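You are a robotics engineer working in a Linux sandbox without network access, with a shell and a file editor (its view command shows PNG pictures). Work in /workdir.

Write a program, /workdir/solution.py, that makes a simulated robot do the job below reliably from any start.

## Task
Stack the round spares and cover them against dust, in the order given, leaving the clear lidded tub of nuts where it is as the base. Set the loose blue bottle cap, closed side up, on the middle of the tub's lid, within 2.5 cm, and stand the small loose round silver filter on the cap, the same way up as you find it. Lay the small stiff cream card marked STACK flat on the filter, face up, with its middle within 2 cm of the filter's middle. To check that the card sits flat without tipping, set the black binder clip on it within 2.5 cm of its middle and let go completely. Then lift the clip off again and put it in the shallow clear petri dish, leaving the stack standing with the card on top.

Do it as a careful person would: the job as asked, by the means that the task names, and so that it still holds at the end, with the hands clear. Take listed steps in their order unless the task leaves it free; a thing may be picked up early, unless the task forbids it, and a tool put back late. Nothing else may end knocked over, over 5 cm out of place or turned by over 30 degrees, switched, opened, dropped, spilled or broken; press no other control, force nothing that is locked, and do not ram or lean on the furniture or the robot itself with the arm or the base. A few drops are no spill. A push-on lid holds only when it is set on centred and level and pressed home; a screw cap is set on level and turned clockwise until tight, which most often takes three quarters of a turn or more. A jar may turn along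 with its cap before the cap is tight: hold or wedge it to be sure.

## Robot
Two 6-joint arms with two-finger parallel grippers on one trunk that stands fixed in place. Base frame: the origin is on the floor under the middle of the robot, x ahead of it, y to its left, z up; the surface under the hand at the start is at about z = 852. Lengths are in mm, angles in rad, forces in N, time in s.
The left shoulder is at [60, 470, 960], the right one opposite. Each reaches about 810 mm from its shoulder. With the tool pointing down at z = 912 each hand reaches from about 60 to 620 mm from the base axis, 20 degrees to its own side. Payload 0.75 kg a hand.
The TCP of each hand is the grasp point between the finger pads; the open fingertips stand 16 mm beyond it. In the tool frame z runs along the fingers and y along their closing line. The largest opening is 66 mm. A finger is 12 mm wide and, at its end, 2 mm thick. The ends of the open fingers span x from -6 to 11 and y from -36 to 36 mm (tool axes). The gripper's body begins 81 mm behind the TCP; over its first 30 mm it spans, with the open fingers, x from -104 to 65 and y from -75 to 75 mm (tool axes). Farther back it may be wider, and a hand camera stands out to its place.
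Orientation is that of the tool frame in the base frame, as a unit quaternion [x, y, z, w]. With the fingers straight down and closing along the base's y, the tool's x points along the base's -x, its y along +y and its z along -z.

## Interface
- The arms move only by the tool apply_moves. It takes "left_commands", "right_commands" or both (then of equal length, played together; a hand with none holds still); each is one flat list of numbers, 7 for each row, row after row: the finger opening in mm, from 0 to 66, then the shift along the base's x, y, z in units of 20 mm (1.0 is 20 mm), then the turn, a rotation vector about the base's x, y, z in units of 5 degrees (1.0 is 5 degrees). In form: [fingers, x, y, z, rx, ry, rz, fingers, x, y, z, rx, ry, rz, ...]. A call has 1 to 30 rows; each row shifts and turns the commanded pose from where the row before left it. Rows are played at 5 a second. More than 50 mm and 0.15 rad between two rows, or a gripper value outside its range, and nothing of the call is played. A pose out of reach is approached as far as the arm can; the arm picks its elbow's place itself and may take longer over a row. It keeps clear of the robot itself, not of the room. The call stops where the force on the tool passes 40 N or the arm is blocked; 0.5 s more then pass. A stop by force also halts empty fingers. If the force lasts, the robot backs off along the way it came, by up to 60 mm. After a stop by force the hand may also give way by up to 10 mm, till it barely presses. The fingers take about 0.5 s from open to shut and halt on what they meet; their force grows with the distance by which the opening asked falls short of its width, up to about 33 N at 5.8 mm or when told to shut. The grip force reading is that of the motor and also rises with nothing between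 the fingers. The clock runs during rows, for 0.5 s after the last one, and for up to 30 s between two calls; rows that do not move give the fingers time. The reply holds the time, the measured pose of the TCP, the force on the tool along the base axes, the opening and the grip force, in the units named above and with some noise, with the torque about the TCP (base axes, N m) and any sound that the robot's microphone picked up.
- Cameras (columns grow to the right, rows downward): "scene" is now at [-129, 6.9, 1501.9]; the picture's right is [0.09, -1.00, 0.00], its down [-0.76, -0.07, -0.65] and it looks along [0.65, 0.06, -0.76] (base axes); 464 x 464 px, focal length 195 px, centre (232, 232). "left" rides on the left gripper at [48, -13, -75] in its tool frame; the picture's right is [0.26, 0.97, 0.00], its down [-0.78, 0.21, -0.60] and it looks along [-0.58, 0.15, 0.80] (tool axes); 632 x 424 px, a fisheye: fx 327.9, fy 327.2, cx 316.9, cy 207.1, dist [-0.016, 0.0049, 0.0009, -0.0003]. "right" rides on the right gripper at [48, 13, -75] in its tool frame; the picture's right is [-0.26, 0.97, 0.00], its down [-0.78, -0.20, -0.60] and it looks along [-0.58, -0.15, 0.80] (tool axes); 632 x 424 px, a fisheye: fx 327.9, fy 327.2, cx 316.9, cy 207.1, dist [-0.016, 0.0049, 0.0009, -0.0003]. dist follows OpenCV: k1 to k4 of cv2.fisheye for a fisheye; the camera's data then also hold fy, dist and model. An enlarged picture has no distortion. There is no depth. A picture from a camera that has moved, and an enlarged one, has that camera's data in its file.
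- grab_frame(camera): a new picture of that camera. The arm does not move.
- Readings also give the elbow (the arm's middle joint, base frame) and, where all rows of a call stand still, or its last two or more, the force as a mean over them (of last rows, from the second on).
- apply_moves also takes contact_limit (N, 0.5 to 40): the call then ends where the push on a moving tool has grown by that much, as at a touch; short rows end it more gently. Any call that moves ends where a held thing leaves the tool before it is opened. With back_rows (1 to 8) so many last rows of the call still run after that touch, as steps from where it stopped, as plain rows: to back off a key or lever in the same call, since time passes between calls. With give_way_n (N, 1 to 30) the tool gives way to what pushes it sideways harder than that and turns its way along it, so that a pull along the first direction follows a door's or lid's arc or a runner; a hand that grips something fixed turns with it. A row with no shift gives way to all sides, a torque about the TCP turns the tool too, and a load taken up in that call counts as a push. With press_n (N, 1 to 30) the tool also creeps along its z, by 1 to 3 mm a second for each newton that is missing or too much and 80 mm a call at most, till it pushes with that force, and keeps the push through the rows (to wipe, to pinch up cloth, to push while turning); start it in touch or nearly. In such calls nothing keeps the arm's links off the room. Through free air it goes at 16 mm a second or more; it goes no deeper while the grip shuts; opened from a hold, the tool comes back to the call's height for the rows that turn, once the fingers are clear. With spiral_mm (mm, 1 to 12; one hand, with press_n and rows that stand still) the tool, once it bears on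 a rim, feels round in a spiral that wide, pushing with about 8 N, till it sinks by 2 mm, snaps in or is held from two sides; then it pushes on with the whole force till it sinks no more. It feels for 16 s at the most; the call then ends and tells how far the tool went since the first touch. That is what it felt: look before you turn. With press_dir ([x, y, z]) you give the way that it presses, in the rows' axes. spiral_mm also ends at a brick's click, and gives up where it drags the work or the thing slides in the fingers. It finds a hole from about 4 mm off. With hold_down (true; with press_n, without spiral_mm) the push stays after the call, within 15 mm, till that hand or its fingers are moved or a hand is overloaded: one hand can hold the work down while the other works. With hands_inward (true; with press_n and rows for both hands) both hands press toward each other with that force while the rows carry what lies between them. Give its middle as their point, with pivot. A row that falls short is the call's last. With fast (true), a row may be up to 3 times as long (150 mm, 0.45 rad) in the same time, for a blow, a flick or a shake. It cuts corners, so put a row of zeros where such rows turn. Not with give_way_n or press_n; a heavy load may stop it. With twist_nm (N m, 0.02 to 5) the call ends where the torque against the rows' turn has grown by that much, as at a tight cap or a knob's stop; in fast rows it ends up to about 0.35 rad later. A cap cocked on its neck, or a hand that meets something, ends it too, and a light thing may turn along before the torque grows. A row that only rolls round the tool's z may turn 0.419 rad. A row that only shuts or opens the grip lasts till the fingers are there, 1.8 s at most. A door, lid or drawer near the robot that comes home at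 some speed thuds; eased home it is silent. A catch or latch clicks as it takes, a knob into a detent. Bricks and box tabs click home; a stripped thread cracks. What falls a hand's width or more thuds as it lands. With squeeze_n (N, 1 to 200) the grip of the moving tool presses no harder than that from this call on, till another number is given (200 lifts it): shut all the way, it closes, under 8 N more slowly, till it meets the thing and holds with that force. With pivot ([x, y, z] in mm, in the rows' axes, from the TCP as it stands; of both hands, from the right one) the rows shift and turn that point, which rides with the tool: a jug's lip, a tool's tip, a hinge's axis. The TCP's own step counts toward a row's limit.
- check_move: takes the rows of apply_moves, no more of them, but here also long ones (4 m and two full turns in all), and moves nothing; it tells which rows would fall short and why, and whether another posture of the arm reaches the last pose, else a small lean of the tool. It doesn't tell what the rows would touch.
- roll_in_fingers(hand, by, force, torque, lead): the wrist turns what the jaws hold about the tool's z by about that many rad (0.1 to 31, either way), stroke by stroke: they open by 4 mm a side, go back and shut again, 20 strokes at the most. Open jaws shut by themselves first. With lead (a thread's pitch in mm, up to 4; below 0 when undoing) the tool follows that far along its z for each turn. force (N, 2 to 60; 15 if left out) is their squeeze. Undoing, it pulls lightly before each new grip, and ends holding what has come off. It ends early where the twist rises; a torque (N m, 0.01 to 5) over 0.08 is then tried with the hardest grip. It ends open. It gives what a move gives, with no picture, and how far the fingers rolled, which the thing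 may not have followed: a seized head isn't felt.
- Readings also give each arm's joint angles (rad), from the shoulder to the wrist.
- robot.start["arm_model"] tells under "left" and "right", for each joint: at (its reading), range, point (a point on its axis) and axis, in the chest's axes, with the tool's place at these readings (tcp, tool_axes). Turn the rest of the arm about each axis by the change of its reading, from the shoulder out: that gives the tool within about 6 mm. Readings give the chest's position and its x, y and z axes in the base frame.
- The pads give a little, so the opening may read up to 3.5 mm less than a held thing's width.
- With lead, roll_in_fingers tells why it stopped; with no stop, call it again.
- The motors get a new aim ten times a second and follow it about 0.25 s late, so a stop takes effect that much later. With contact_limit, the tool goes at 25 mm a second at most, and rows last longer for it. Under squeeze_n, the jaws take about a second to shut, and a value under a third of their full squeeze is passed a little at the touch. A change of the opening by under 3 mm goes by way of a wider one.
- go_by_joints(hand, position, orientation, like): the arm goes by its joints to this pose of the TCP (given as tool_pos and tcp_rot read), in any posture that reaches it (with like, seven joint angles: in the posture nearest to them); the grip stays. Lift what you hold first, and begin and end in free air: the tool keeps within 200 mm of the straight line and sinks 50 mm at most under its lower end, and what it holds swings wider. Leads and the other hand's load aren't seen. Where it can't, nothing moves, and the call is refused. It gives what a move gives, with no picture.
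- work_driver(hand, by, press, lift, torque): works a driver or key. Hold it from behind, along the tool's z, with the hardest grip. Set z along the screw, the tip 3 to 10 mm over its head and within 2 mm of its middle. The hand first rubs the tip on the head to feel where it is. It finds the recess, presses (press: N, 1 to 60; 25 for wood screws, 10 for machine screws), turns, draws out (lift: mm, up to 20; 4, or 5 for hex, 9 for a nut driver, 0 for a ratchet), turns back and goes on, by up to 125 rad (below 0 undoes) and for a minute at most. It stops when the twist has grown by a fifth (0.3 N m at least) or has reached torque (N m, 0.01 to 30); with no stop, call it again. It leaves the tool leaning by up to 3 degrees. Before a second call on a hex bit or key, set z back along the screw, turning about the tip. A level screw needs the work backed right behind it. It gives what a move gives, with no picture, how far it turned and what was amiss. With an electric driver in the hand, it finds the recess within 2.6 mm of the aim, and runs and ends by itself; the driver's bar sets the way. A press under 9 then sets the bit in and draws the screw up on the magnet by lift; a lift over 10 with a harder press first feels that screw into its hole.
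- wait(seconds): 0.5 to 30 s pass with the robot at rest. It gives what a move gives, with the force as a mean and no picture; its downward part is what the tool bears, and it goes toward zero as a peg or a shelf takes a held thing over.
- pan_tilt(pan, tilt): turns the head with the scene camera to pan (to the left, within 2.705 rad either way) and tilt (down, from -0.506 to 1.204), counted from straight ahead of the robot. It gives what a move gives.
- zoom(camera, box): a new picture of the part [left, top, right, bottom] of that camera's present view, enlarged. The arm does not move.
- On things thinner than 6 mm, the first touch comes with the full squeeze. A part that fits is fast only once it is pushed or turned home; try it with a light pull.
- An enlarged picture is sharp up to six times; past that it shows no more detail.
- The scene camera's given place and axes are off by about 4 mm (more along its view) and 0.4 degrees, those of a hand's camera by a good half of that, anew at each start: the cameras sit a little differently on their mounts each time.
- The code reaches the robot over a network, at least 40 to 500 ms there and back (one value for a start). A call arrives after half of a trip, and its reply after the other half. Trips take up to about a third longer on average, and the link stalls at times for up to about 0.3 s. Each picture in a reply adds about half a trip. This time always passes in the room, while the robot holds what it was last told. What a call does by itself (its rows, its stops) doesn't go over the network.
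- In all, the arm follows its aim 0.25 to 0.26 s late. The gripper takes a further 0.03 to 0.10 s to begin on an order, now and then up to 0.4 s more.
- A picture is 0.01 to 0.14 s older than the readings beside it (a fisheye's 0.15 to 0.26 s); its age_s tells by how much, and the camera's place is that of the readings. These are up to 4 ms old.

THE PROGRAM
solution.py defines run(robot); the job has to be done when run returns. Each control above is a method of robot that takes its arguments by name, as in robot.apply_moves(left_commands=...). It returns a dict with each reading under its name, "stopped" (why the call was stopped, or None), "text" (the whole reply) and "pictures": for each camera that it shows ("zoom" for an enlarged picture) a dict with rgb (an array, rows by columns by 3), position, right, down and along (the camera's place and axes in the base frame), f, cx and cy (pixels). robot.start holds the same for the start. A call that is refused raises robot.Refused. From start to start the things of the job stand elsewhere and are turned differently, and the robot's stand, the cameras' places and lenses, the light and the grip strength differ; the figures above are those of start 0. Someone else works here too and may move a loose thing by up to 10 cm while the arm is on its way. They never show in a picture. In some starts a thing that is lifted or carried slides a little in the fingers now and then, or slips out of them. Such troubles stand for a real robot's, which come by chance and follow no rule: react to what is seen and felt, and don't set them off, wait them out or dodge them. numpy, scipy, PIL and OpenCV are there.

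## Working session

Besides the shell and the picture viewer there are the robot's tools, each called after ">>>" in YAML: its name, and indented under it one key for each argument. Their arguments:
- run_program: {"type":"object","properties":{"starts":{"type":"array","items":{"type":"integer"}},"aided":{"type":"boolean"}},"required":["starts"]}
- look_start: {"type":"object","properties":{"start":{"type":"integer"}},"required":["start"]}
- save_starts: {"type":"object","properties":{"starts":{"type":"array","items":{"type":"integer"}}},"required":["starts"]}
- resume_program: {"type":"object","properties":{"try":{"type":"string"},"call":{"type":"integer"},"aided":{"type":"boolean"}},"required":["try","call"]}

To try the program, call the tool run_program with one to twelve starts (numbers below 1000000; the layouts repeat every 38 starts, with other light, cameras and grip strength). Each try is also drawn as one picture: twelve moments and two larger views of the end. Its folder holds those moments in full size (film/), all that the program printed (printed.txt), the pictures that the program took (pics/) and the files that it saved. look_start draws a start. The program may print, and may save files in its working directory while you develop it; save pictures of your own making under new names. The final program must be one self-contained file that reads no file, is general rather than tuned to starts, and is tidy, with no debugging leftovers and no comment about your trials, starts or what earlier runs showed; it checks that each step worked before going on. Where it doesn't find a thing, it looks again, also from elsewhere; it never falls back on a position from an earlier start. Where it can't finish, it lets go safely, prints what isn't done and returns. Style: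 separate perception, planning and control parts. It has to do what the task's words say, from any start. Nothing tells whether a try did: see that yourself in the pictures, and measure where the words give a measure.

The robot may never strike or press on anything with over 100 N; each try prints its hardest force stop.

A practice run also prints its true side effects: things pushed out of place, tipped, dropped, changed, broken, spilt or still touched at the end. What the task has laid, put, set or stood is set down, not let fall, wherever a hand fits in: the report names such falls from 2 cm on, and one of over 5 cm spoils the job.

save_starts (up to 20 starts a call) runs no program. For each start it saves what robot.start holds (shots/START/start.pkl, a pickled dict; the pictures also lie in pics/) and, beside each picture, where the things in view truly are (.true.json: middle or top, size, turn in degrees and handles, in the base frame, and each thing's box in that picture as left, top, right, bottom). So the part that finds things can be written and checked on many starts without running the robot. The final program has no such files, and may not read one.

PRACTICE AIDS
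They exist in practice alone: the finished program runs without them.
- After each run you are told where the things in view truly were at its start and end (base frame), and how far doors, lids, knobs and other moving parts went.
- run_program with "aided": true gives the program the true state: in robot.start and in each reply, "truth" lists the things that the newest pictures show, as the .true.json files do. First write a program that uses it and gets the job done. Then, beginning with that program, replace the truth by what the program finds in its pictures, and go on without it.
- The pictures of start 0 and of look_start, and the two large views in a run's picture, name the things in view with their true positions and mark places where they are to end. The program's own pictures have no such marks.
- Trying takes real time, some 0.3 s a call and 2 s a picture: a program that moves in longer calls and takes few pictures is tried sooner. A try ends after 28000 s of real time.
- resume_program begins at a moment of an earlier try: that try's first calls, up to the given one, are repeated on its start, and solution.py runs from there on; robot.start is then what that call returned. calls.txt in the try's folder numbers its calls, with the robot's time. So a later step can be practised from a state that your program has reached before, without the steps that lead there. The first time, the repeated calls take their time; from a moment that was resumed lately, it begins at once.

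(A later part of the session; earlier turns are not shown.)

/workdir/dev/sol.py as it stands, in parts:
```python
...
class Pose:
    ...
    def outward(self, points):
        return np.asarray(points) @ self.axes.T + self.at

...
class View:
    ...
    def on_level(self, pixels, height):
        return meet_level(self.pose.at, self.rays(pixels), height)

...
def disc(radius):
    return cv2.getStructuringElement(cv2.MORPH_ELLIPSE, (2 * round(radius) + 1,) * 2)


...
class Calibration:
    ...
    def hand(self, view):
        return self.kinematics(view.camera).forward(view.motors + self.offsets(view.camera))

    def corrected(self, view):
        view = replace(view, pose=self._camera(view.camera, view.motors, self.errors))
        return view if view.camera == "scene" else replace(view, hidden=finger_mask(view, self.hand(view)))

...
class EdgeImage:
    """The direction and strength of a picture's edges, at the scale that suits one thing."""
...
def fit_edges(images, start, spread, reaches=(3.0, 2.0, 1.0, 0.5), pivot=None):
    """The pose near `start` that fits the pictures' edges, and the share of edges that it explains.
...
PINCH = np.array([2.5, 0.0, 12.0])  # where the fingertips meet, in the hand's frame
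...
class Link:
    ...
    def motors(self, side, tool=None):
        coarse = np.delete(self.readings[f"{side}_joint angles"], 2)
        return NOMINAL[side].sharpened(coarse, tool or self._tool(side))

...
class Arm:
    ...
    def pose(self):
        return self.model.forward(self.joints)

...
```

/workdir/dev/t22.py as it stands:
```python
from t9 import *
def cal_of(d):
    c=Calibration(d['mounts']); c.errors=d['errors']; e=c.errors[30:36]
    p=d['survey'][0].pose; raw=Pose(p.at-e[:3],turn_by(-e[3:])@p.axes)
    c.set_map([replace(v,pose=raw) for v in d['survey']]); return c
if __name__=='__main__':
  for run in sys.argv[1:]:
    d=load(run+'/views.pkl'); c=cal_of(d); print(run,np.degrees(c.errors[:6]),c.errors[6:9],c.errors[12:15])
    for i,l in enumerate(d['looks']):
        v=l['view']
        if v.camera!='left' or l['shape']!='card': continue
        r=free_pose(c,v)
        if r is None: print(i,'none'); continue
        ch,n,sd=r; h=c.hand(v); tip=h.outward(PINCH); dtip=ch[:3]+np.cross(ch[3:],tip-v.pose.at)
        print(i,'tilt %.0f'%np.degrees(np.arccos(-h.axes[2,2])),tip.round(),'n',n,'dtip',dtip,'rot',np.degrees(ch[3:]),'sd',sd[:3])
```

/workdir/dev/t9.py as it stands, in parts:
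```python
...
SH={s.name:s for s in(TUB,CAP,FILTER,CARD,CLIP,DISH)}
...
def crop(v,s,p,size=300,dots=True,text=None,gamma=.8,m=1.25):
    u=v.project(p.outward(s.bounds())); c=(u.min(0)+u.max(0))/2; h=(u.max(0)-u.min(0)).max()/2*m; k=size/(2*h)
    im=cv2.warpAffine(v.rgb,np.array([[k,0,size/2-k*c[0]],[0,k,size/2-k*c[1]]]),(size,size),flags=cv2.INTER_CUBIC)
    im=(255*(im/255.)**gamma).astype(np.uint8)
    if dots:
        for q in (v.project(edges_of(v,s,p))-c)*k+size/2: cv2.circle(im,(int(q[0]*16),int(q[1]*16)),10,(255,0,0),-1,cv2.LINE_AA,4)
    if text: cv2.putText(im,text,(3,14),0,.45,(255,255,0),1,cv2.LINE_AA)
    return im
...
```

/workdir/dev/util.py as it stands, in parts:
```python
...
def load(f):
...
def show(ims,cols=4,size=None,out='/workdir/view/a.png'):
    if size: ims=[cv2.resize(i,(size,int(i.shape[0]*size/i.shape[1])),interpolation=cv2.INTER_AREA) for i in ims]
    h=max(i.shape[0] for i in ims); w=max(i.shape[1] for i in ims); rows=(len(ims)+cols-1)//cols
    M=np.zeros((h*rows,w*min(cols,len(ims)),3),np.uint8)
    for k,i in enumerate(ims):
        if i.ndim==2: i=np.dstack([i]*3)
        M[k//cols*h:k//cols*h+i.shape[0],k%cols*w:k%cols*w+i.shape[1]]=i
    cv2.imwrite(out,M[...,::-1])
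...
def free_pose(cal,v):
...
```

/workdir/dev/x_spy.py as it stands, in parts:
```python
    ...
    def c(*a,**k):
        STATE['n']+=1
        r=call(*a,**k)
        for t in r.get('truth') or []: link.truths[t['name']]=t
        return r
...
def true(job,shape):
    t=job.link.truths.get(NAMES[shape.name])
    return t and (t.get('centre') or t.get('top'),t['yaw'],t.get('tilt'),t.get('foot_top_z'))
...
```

```bash
cd /workdir/dev && cat > t23.py <<'E'
from t22 import *
for run in sorted(glob.glob('../runs/013_start*')):
    d=load(run+'/cal.pkl'); c=cal_of(d); print(run,np.degrees(c.errors[:6]),c.errors[6:9],c.errors[12:15], c.errors[30:33])
    ims=[]
    for i,v in enumerate(d['raw']):
        if v.camera!='left': continue
        r=free_pose(c,v); h=c.hand(v); tip=h.outward(PINCH); ims.append(v.rgb)
        if r is None: print(i,'none',tip.round()); continue
        ch,n,sd=r; dtip=ch[:3]+np.cross(ch[3:],tip-c.corrected(v).pose.at)
        print(i,'tilt %.0f'%np.degrees(np.arccos(-h.axes[2,2])),tip.round(),'q',np.degrees(v.motors[3:]).round(),'n',n,'dtip',dtip.round(1),'rot',np.degrees(ch[3:]).round(1),'sd',sd[:3].round(1))
show(ims[7:],4,380)
E
python3 t23.py; grep -h "^\[.*(" ../runs/013_start1/log.txt | grep -v search | cut -c1-160
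```

```text
../runs/013_start1 [ 1.59  0.53 -0.88 -4.9   0.23 -0.07] [ 2.57 -3.18 -0.94] [-2.7  -1.4  -0.98] [1.17 0.22 2.22]
1 tilt 5 [ 352.  277. 1079.] q [ 0. 96. -1.] n 120 dtip [-0.1  0.3  0.4] rot [-0.1 -0.  -0. ] sd [0.2 0.2 0.2]
2 tilt 15 [ 337.  331. 1047.] q [ -0.  74. -25.] n 120 dtip [-0.2 -0.2 -0.4] rot [ 0.  -0.1  0. ] sd [0.2 0.2 0.2]
3 tilt 20 [ 407.  181. 1055.] q [15. 74.  9.] n 120 dtip [-0.  -0.1  0. ] rot [0. 0. 0.] sd [0.2 0.1 0.1]
4 tilt 30 [ 506.  301. 1068.] q [ 8. 60. -7.] n 120 dtip [-0.6 -0.7  0.1] rot [ 0.1 -0.1  0. ] sd [0.2 0.2 0.2]
5 tilt 45 [ 431.   37. 1090.] q [-13.  48. -34.] n 120 dtip [-0.4 -1.   0.1] rot [ 0.1 -0.   0.1] sd [0.3 0.4 0.7]
6 tilt 35 [ 381.   53. 1081.] q [26. 65. 10.] n 120 dtip [ 1.  -0.3  0.5] rot [ 0.1  0.3 -0. ] sd [0.3 0.2 0.2]
7 tilt 5 [ 304.  201. 1050.] q [ 5. 84. -3.] n 120 dtip [-0.   0.5  0.2] rot [-0.1  0.1 -0. ] sd [0.1 0.1 0.1]
14 tilt 71 [ 358.   -8. 1047.] q [129.  11. 142.] n 52 dtip [ 7.4 -4.3 -8.4] rot [-0.6  1.  -0.4] sd [0.8 0.4 1.2]
15 none [ 376. -101. 1031.]
16 tilt 49 [ 564.  145. 1068.] q [ 6. 37. -1.] n 120 dtip [-0.7 -0.6 -2.4] rot [ 0.1 -0.4 -0. ] sd [0.3 0.2 0.4]
17 tilt 46 [455.  24. 988.] q [ 9. 27. -5.] n 120 dtip [ 0.2  0.5 -0.6] rot [-0.2 -0.2 -0. ] sd [0.1 0.1 0.2]
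18 tilt 45 [385. 147. 947.] q [ 7. 13. -3.] n 120 dtip [-0.1  0.3 -0.8] rot [ 0.  0. -0.] sd [0.1 0.1 0.2]
19 tilt 40 [445. 279. 949.] q [ 1. 19.  6.] n 120 dtip [-0.7 -0.3 -0.2] rot [ 0.1 -0.1  0. ] sd [0.1 0.1 0.1]
20 tilt 10 [328. 202. 946.] q [ 5. 60. -1.] n 120 dtip [-0.2  0.2  0.1] rot [0. 0. 0.] sd [0.1 0.1 0.2]
../runs/013_start12 [ 1.18  0.77 -0.89 -4.35  0.57  3.47] [-3.31 -2.67  6.52] [-0.57 -0.89 -0.04] [-0.54  0.51  3.97]
1 tilt 4 [ 353.  273. 1077.] q [ 0. 95. -0.] n 120 dtip [-0.2 -0.4  1.2] rot [-0.   0.1  0. ] sd [0.2 0.2 0.2]
2 tilt 15 [ 334.  334. 1053.] q [ -0.  75. -29.] n 120 dtip [-0.  -0.8  0.6] rot [0.2 0.1 0.1] sd [0.2 0.2 0.2]
3 tilt 20 [ 402.  178. 1062.] q [15. 74.  6.] n 120 dtip [0.1 0.3 0.2] rot [ 0.1 -0.   0. ] sd [0.1 0.2 0.1]
4 tilt 30 [ 503.  300. 1067.] q [  9.  59. -11.] n 120 dtip [-1.5 -0.1  2.2] rot [ 0.  0. -0.] sd [0.2 0.3 0.3]
5 tilt 45 [ 428.   32. 1090.] q [-14.  49. -36.] n 120 dtip [ 1.1 -2.   1.8] rot [ 0.4  0.1 -0.1] sd [0.3 0.4 0.5]
6 tilt 35 [ 381.   52. 1082.] q [26. 64.  7.] n 120 dtip [ 0.2 -1.4 -1. ] rot [0.2 0.1 0.1] sd [0.2 0.2 0.2]
7 tilt 6 [ 304.  201. 1049.] q [ 5. 83. -6.] n 120 dtip [ 0.5 -0.4 -0.3] rot [0.1 0.1 0. ] sd [0.2 0.2 0.2]
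14 tilt 71 [ 353.   -9. 1049.] q [132.  12. 135.] n 34 dtip [ -6.5  -0.2 -15.6] rot [-0.4 -2.9  0.6] sd [2.  0.7 3.2]
15 none [ 371. -101. 1030.]
16 tilt 49 [ 565.  144. 1069.] q [ 5. 36. -4.] n 120 dtip [-0.6 -1.2  1.2] rot [ 0.3  0.  -0.2] sd [0.3 0.4 0.4]
17 tilt 47 [454.  26. 991.] q [ 8. 25. -8.] n 75 dtip [1.  0.4 0.5] rot [ 0.3  0.1 -0. ] sd [0.5 0.5 0.6]
18 tilt 45 [384. 144. 949.] q [ 6. 13. -5.] n 120 dtip [-0.4  1.6 -0.3] rot [ 0.1 -0.1 -0. ] sd [0.1 0.1 0.2]
19 tilt 40 [446. 279. 946.] q [-0. 19.  2.] n 120 dtip [-2.3  1.3  0.5] rot [ 0.  -0.1 -0.2] sd [0.1 0.2 0.1]
20 tilt 10 [331. 200. 950.] q [ 4. 60. -3.] n 120 dtip [0.3 0.4 0.3] rot [0.1 0.2 0.1] sd [0.2 0.2 0.2]
../runs/013_start53 [-1.37 -0.16 -0.16  3.38  1.27  4.51] [ 0.49 -0.5  -1.17] [ 3.07  6.66 -1.97] [ 0.27 -1.31  2.67]
1 tilt 4 [ 344.  279. 1077.] q [ 0. 96. -1.] n 120 dtip [-0.  -0.3 -0.4] rot [ 0.1 -0.  -0. ] sd [0.2 0.2 0.2]
2 tilt 15 [ 336.  333. 1046.] q [ -9.  73. -27.] n 120 dtip [ 0.2  0.5 -0.2] rot [-0.1 -0.   0. ] sd [0.1 0.1 0.2]
3 tilt 20 [ 405.  177. 1061.] q [ 6. 72.  6.] n 120 dtip [0.2 0.1 0.3] rot [-0.  0. -0.] sd [0.2 0.2 0.2]
4 tilt 30 [ 506.  298. 1068.] q [-1. 58. -9.] n 120 dtip [ 0.1  0.5 -0.9] rot [-0.1 -0.1 -0. ] sd [0.1 0.2 0.2]
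5 tilt 45 [ 426.   36. 1092.] q [-23.  48. -36.] n 97 dtip [0.6 1.9 1.2] rot [-0.2  0.2 -0.2] sd [0.3 0.5 0.6]
6 tilt 35 [ 381.   53. 1082.] q [18. 64.  7.] n 120 dtip [ 0.1 -0.1  0.7] rot [-0.   0.1  0.1] sd [0.3 0.2 0.2]
7 tilt 5 [ 300.  199. 1047.] q [-3. 83. -5.] n 120 dtip [-0.1  0.5  0.1] rot [-0.1 -0.  -0. ] sd [0.1 0.1 0.1]
14 tilt 84 [ 450.  124. 1081.] q [167.  24.  93.] n 86 dtip [0.4 2.8 3.1] rot [ 0.3  0.4 -0.4] sd [0.8 0.5 1. ]
15 tilt 49 [ 565.  147. 1070.] q [-4. 36. -4.] n 120 dtip [-2.8  0.6 -2.6] rot [-0.2 -0.7 -0.1] sd [0.4 0.3 0.5]
16 tilt 46 [453.  27. 985.] q [-2. 25. -7.] n 120 dtip [-1.1  0.   0.5] rot [-0.2 -0.1  0. ] sd [0.2 0.2 0.2]
17 tilt 44 [383. 147. 944.] q [-7. 12.  0.] n 120 dtip [-1.2 -0.4  0.3] rot [-0.2  0.1 -0.1] sd [0.1 0.1 0.2]
18 tilt 39 [442. 279. 947.] q [-10.  20.   5.] n 120 dtip [-0.5 -0.4 -0.1] rot [-0.   0.1  0. ] sd [0.1 0.1 0.2]
19 tilt 10 [328. 201. 948.] q [-3. 59. -3.] n 120 dtip [-1.   0.4  0.1] rot [-0.1 -0.1 -0.1] sd [0.1 0.1 0.2]
../runs/013_start9 [ 0.13  0.12 -0.62  0.48  1.2   3.18] [-0.81  2.16  0.21] [-4.21 -0.75 -2.28] [  1.13  -0.51 -11.37]
1 tilt 1 [ 340.  270. 1077.] q [-0. 95. -0.] n 120 dtip [ 0.3  0.1 -0.2] rot [ 0. -0. -0.] sd [0.2 0.2 0.2]
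2 tilt 15 [ 327.  326. 1044.] q [ -7.  73. -25.] n 120 dtip [-0.1 -0.4 -0.4] rot [ 0.  -0.1  0. ] sd [0.1 0.1 0.1]
3 tilt 20 [ 394.  172. 1052.] q [ 9. 72.  7.] n 120 dtip [-0.6  0.3  0.1] rot [-0.  -0.1 -0. ] sd [0.2 0.1 0.2]
4 tilt 30 [ 506.  295. 1066.] q [ 2. 58. -9.] n 120 dtip [-0.   0.1 -1.2] rot [ 0.  -0.1 -0. ] sd [0.2 0.2 0.2]
5 tilt 46 [ 432.   36. 1095.] q [-19.  48. -37.] n 120 dtip [ 0.9 -1.7 -0.2] rot [ 0.3 -0.  -0.1] sd [0.3 0.5 0.7]
6 tilt 36 [ 382.   52. 1085.] q [21. 64.  7.] n 120 dtip [ 0.4 -0.8  0.7] rot [0.1 0.1 0.1] sd [0.2 0.2 0.2]
7 tilt 5 [ 301.  199. 1050.] q [ 0. 84. -5.] n 120 dtip [ 0.3 -0.1  0.1] rot [-0.   0.1  0. ] sd [0.1 0.1 0.1]
14 tilt 71 [ 377.  -99. 1032.] q [ 99.  11. 163.] n 26 dtip [2.1 7.6 3.9] rot [-0.1 -0.5 -0.6] sd [1.5 1.6 2. ]
15 tilt 85 [ 452.  124. 1087.] q [167.  25.  98.] n 95 dtip [-1.5  0.2  1.4] rot [ 0.4  0.2 -0.1] sd [0.8 0.4 1.1]
16 tilt 50 [ 565.  144. 1077.] q [ 1. 37. -5.] n 120 dtip [-0.1 -0.1 -0.7] rot [-0.  -0.1  0. ] sd [0.3 0.3 0.4]
17 tilt 47 [455.  24. 990.] q [ 3. 25. -9.] n 120 dtip [-1.   0.1  2.1] rot [ 0.1  0.1 -0.1] sd [0.3 0.1 0.3]
18 tilt 45 [386. 144. 949.] q [ 1. 12. -6.] n 120 dtip [-0.3 -0.9  1.1] rot [-0.2  0.1 -0.2] sd [0.2 0.2 0.2]
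19 tilt 40 [442. 277. 948.] q [-3. 19.  1.] n 120 dtip [-0.4 -1.2  0.5] rot [ 0.1  0.  -0.1] sd [0.1 0.1 0.2]
20 tilt 10 [329. 201. 948.] q [-0. 60. -4.] n 120 dtip [-0.5 -0.9  0.6] rot [ 0.   0.1 -0. ] sd [0.1 0.1 0.2]
[45 t79 v-1] ((330, 120, 1090), (-55, 65, 90)) [ 330.  120. 1090.] is out of the left hand's reach
[48 t102 v-1] ((350, 0, 1060), (-65, 72, 90)) [0.95 0.12 1.91 2.16 0.2  2.48]
[50 t104 v-1] ((370, -90, 1040), (-70, 72, 90)) [1.   0.42 1.54 1.78 0.22 2.86]
[50 t104 v-1] ((380, -120, 1030), (-80, 70, 90)) [ 380. -120. 1030.] is out of the left hand's reach
[50 t104 v-1] ((450, 230, 1090), (-35, 72, 90)) [ 450.  230. 1090.] is out of the left hand's reach
[50 t104 v-1] ((500, 170, 1095), (-35, 85, 90)) [ 500.  170. 1095.] is out of the left hand's reach
[50 t104 v-1] ((440, 130, 1090), (-45, 85, 90)) [ 440.  130. 1090.] is out of the left hand's reach
[53 t115 v-1] ((560, 150, 1085), (-33, 50, 0)) [ 0.56  0.29  1.35  0.03  0.65 -0.03]
[55 t118 v-1] ((450, 30, 1000), (-50, 47, 0)) [ 0.83  0.34  1.52  0.07  0.47 -0.09]
[57 t121 v-1] ((380, 150, 960), (-45, 45, 0)) [ 0.77 -0.    2.14  0.04  0.23 -0.05]
[59 t124 v-1] ((440, 280, 960), (-25, 40, 0)) [ 0.47 -0.08  2.17 -0.07  0.34  0.1 ]
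[61 t127 v-1] ((330, 200, 960), (-45, 10, 0)) [ 0.78  0.01  1.91  0.01  1.05 -0.02]
```

View /workdir/view/a.png

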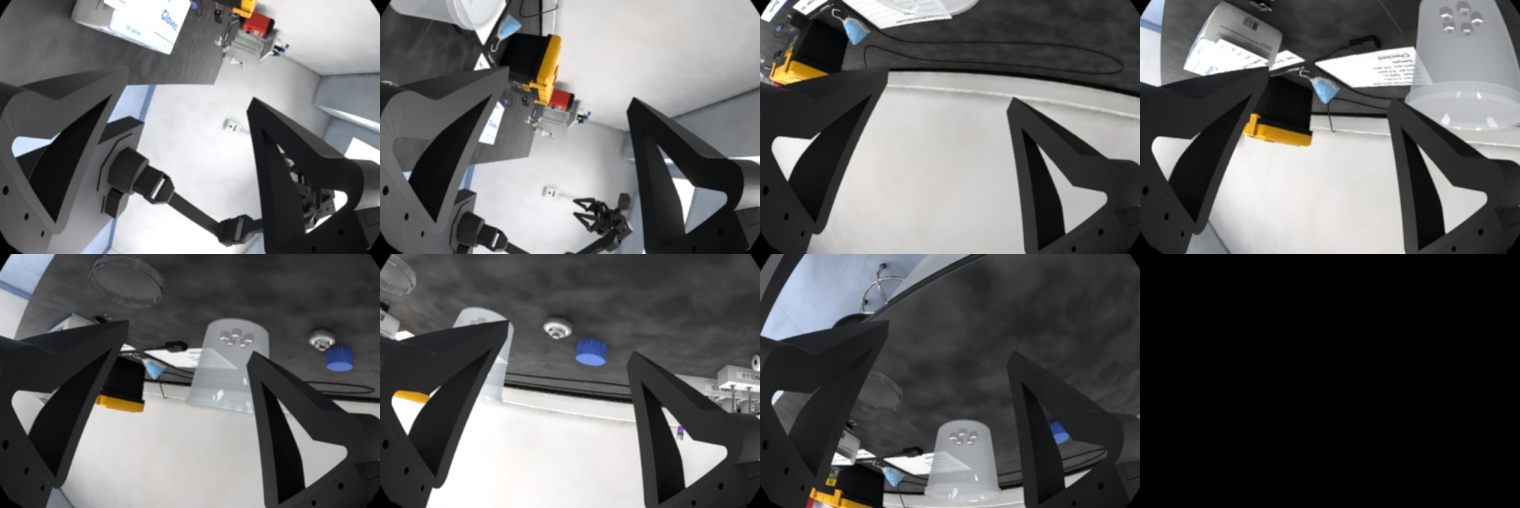

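```bash
cd /workdir/dev && cat > t24.py <<'E'
from t22 import *
ims=[]
for run,idx in (('12',[45,14,20,21]),('53',[39,42]),('9',[14,16])):
    L=load('../runs/012_start%s/views.pkl'%run)['looks']
    for i in idx:
        l=L[i]; v=l['view']; s=SH[l['shape']]
        f=fit_edges([EdgeImage(v,s,l['pose'].at)],l['pose'],[4,4,4,0,0,0],(6,4,2,1,.5))
        ims.append(crop(v,s,f.pose,380,text='%s %d %s %.2f'%(run,i,l['shape'],f.quality),m=1.0))
show(ims,4)
E
python3 t24.py
```

```text
(no output)
```

View /workdir/view/a.png

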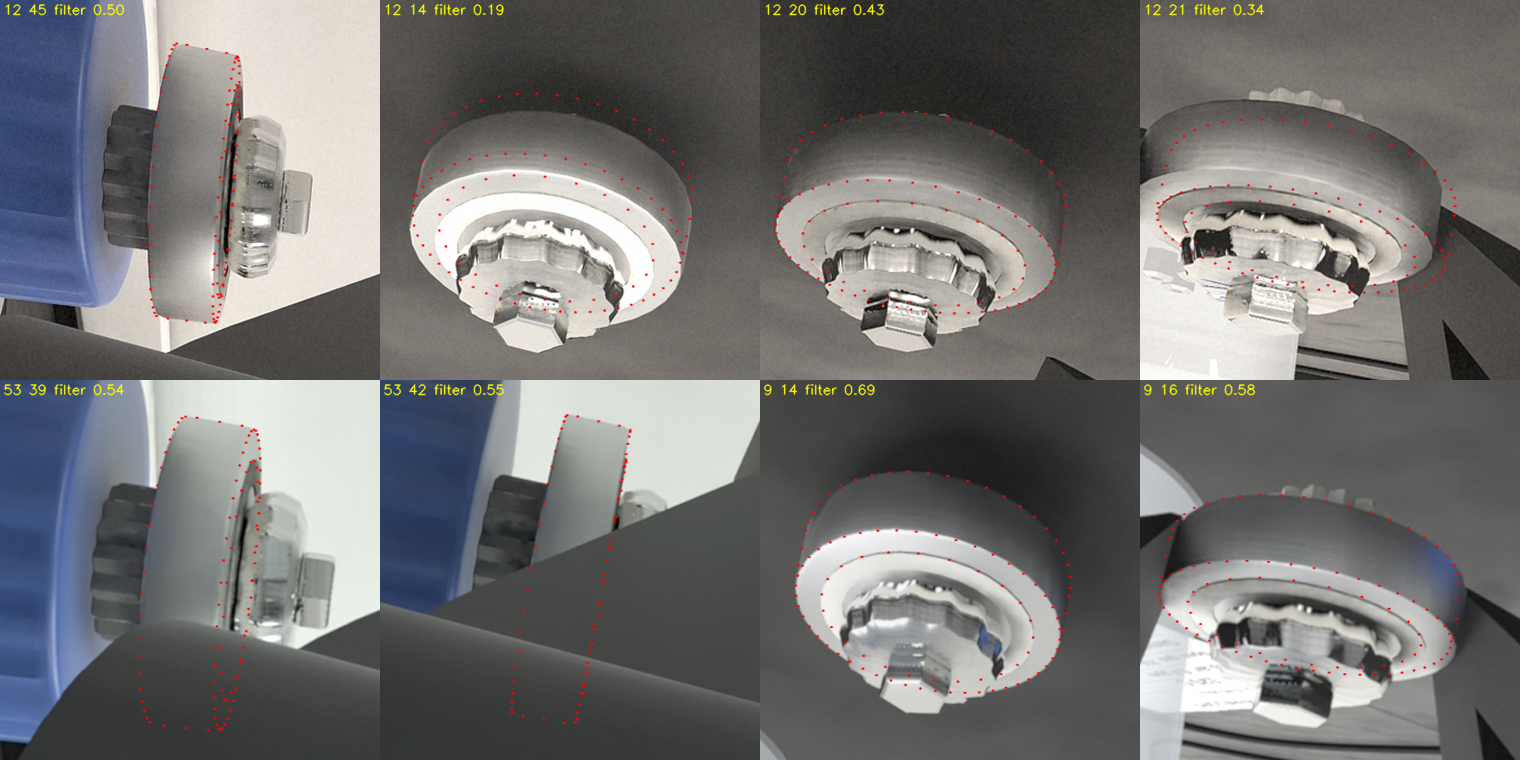

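```bash
cd /workdir/dev && python3 - <<'E'
from t22 import *
import json
seen=set()
for f in glob.glob('/workdir/shots/*/**/*.true.json',recursive=True):
    T={t['name']:t for t in json.load(open(f))['things']}
    for n,t in T.items():
        if n not in seen and 'size' in t and 'cap' in T:
            seen.add(n); c=np.array(t.get('centre') or t['top']); print(n,c-np.r_[T['cap']['centre'][:2],0]+[600,250,0],t['size'],t['yaw'],t.get('foot_top_z'))
ims=[]
for run in sorted(glob.glob('../runs/013_start*')):
    d=load(run+'/cal.pkl'); c=cal_of(d); v=c.corrected(d['raw'][0]); rgb=v.rgb.astype(float); r,g,b=rgb.transpose(2,0,1)
    y=(r>2*b+25)&(g>1.5*b+10)&(r>g)
    y=cv2.morphologyEx(y.astype(np.uint8),cv2.MORPH_OPEN,disc(2))
    n,lab,st,_=cv2.connectedComponentsWithStats(y); k=1+st[1:,4].argmax()
    P=v.on_level(np.argwhere(lab==k)[:,::-1],852+133)
    print(run,st[1:,4],P.min(0),P.max(0),d['truth']['cap']['centre'])
    im=v.rgb.copy(); cv2.drawContours(im,cv2.findContours((lab==k).astype(np.uint8),0,1)[0],-1,(255,0,0),1)
    ims.append(cv2.resize(im[130:300],None,fx=1.6,fy=1.6,interpolation=cv2.INTER_CUBIC))
show(ims,2)
E
```

```text
cap [600. 250. 865.] [47.0, 47.0, 26.0] -90.0 [852.0, 878.0]
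tub lid [559. 125. 973.] [121.0, 121.0, 4.0] -123.0 [971.0, 974.0]
spare filter [415. 303. 863.] [37.0, 37.0, 22.0] -10.0 [852.0, 874.0]
sample card [ 420. -205.  918.] [127.0, 76.0, 0.0] -90.0 [918.0, 918.0]
binder clip [ 424. -112.  858.] [26.0, 41.0, 13.0] 40.0 [852.0, 864.0]
weighing dish [404. 141. 856.] [61.0, 61.0] 143.0 None
petri dish [382.  28. 859.] [88.0, 88.0, 14.0] 117.0 [852.0, 866.0]
box of nitrile gloves [ 420. -270.  885.] [215.0, 122.0, 66.0] -90.0 [852.0, 918.0]
tub of tube nuts [588.  97. 911.] [116.0, 113.0, 118.0] 106.0 [852.0, 970.0]
tube nut [603.  85. 862.] [16.0, 14.0, 12.0] 175.0 [856.0, 868.0]
mains connector [554. -61. 860.] [25.0, 17.0, 52.0] 0.0 [852.0, 869.0]
dust cap [270. 946. 916.] [40.0, 28.0, 15.0] -91.0 [903.0, 930.0]
right fuse cap [273. 984. 915.] [20.0, 20.0, 11.0] -91.0 [905.0, 925.0]
pen [ 587. -300.  857.] [142.0, 12.0, 10.0] -90.0 [852.0, 862.0]
left fuse cap [ 274. 1013.  915.] [20.0, 20.0, 11.0] -91.0 [906.0, 925.0]
../runs/013_start1 [1429   67] [ 554.93 -788.3   985.  ] [ 838.07 -384.81  985.  ] [600.0, 200.0, 865.0]
../runs/013_start12 [1698   95  258   32   22] [ 503.08 -726.77  985.  ] [ 782.39 -383.04  985.  ] [550.0, 200.0, 865.0]
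../runs/013_start53 [2082  123  137] [ 554.63 -740.34  985.  ] [ 840.61 -322.76  985.  ] [600.0, 250.0, 865.0]
../runs/013_start9 [2080   38   30] [ 584.34 -746.67  985.  ] [ 874.2  -336.31  985.  ] [650.0, 250.0, 865.0]
```

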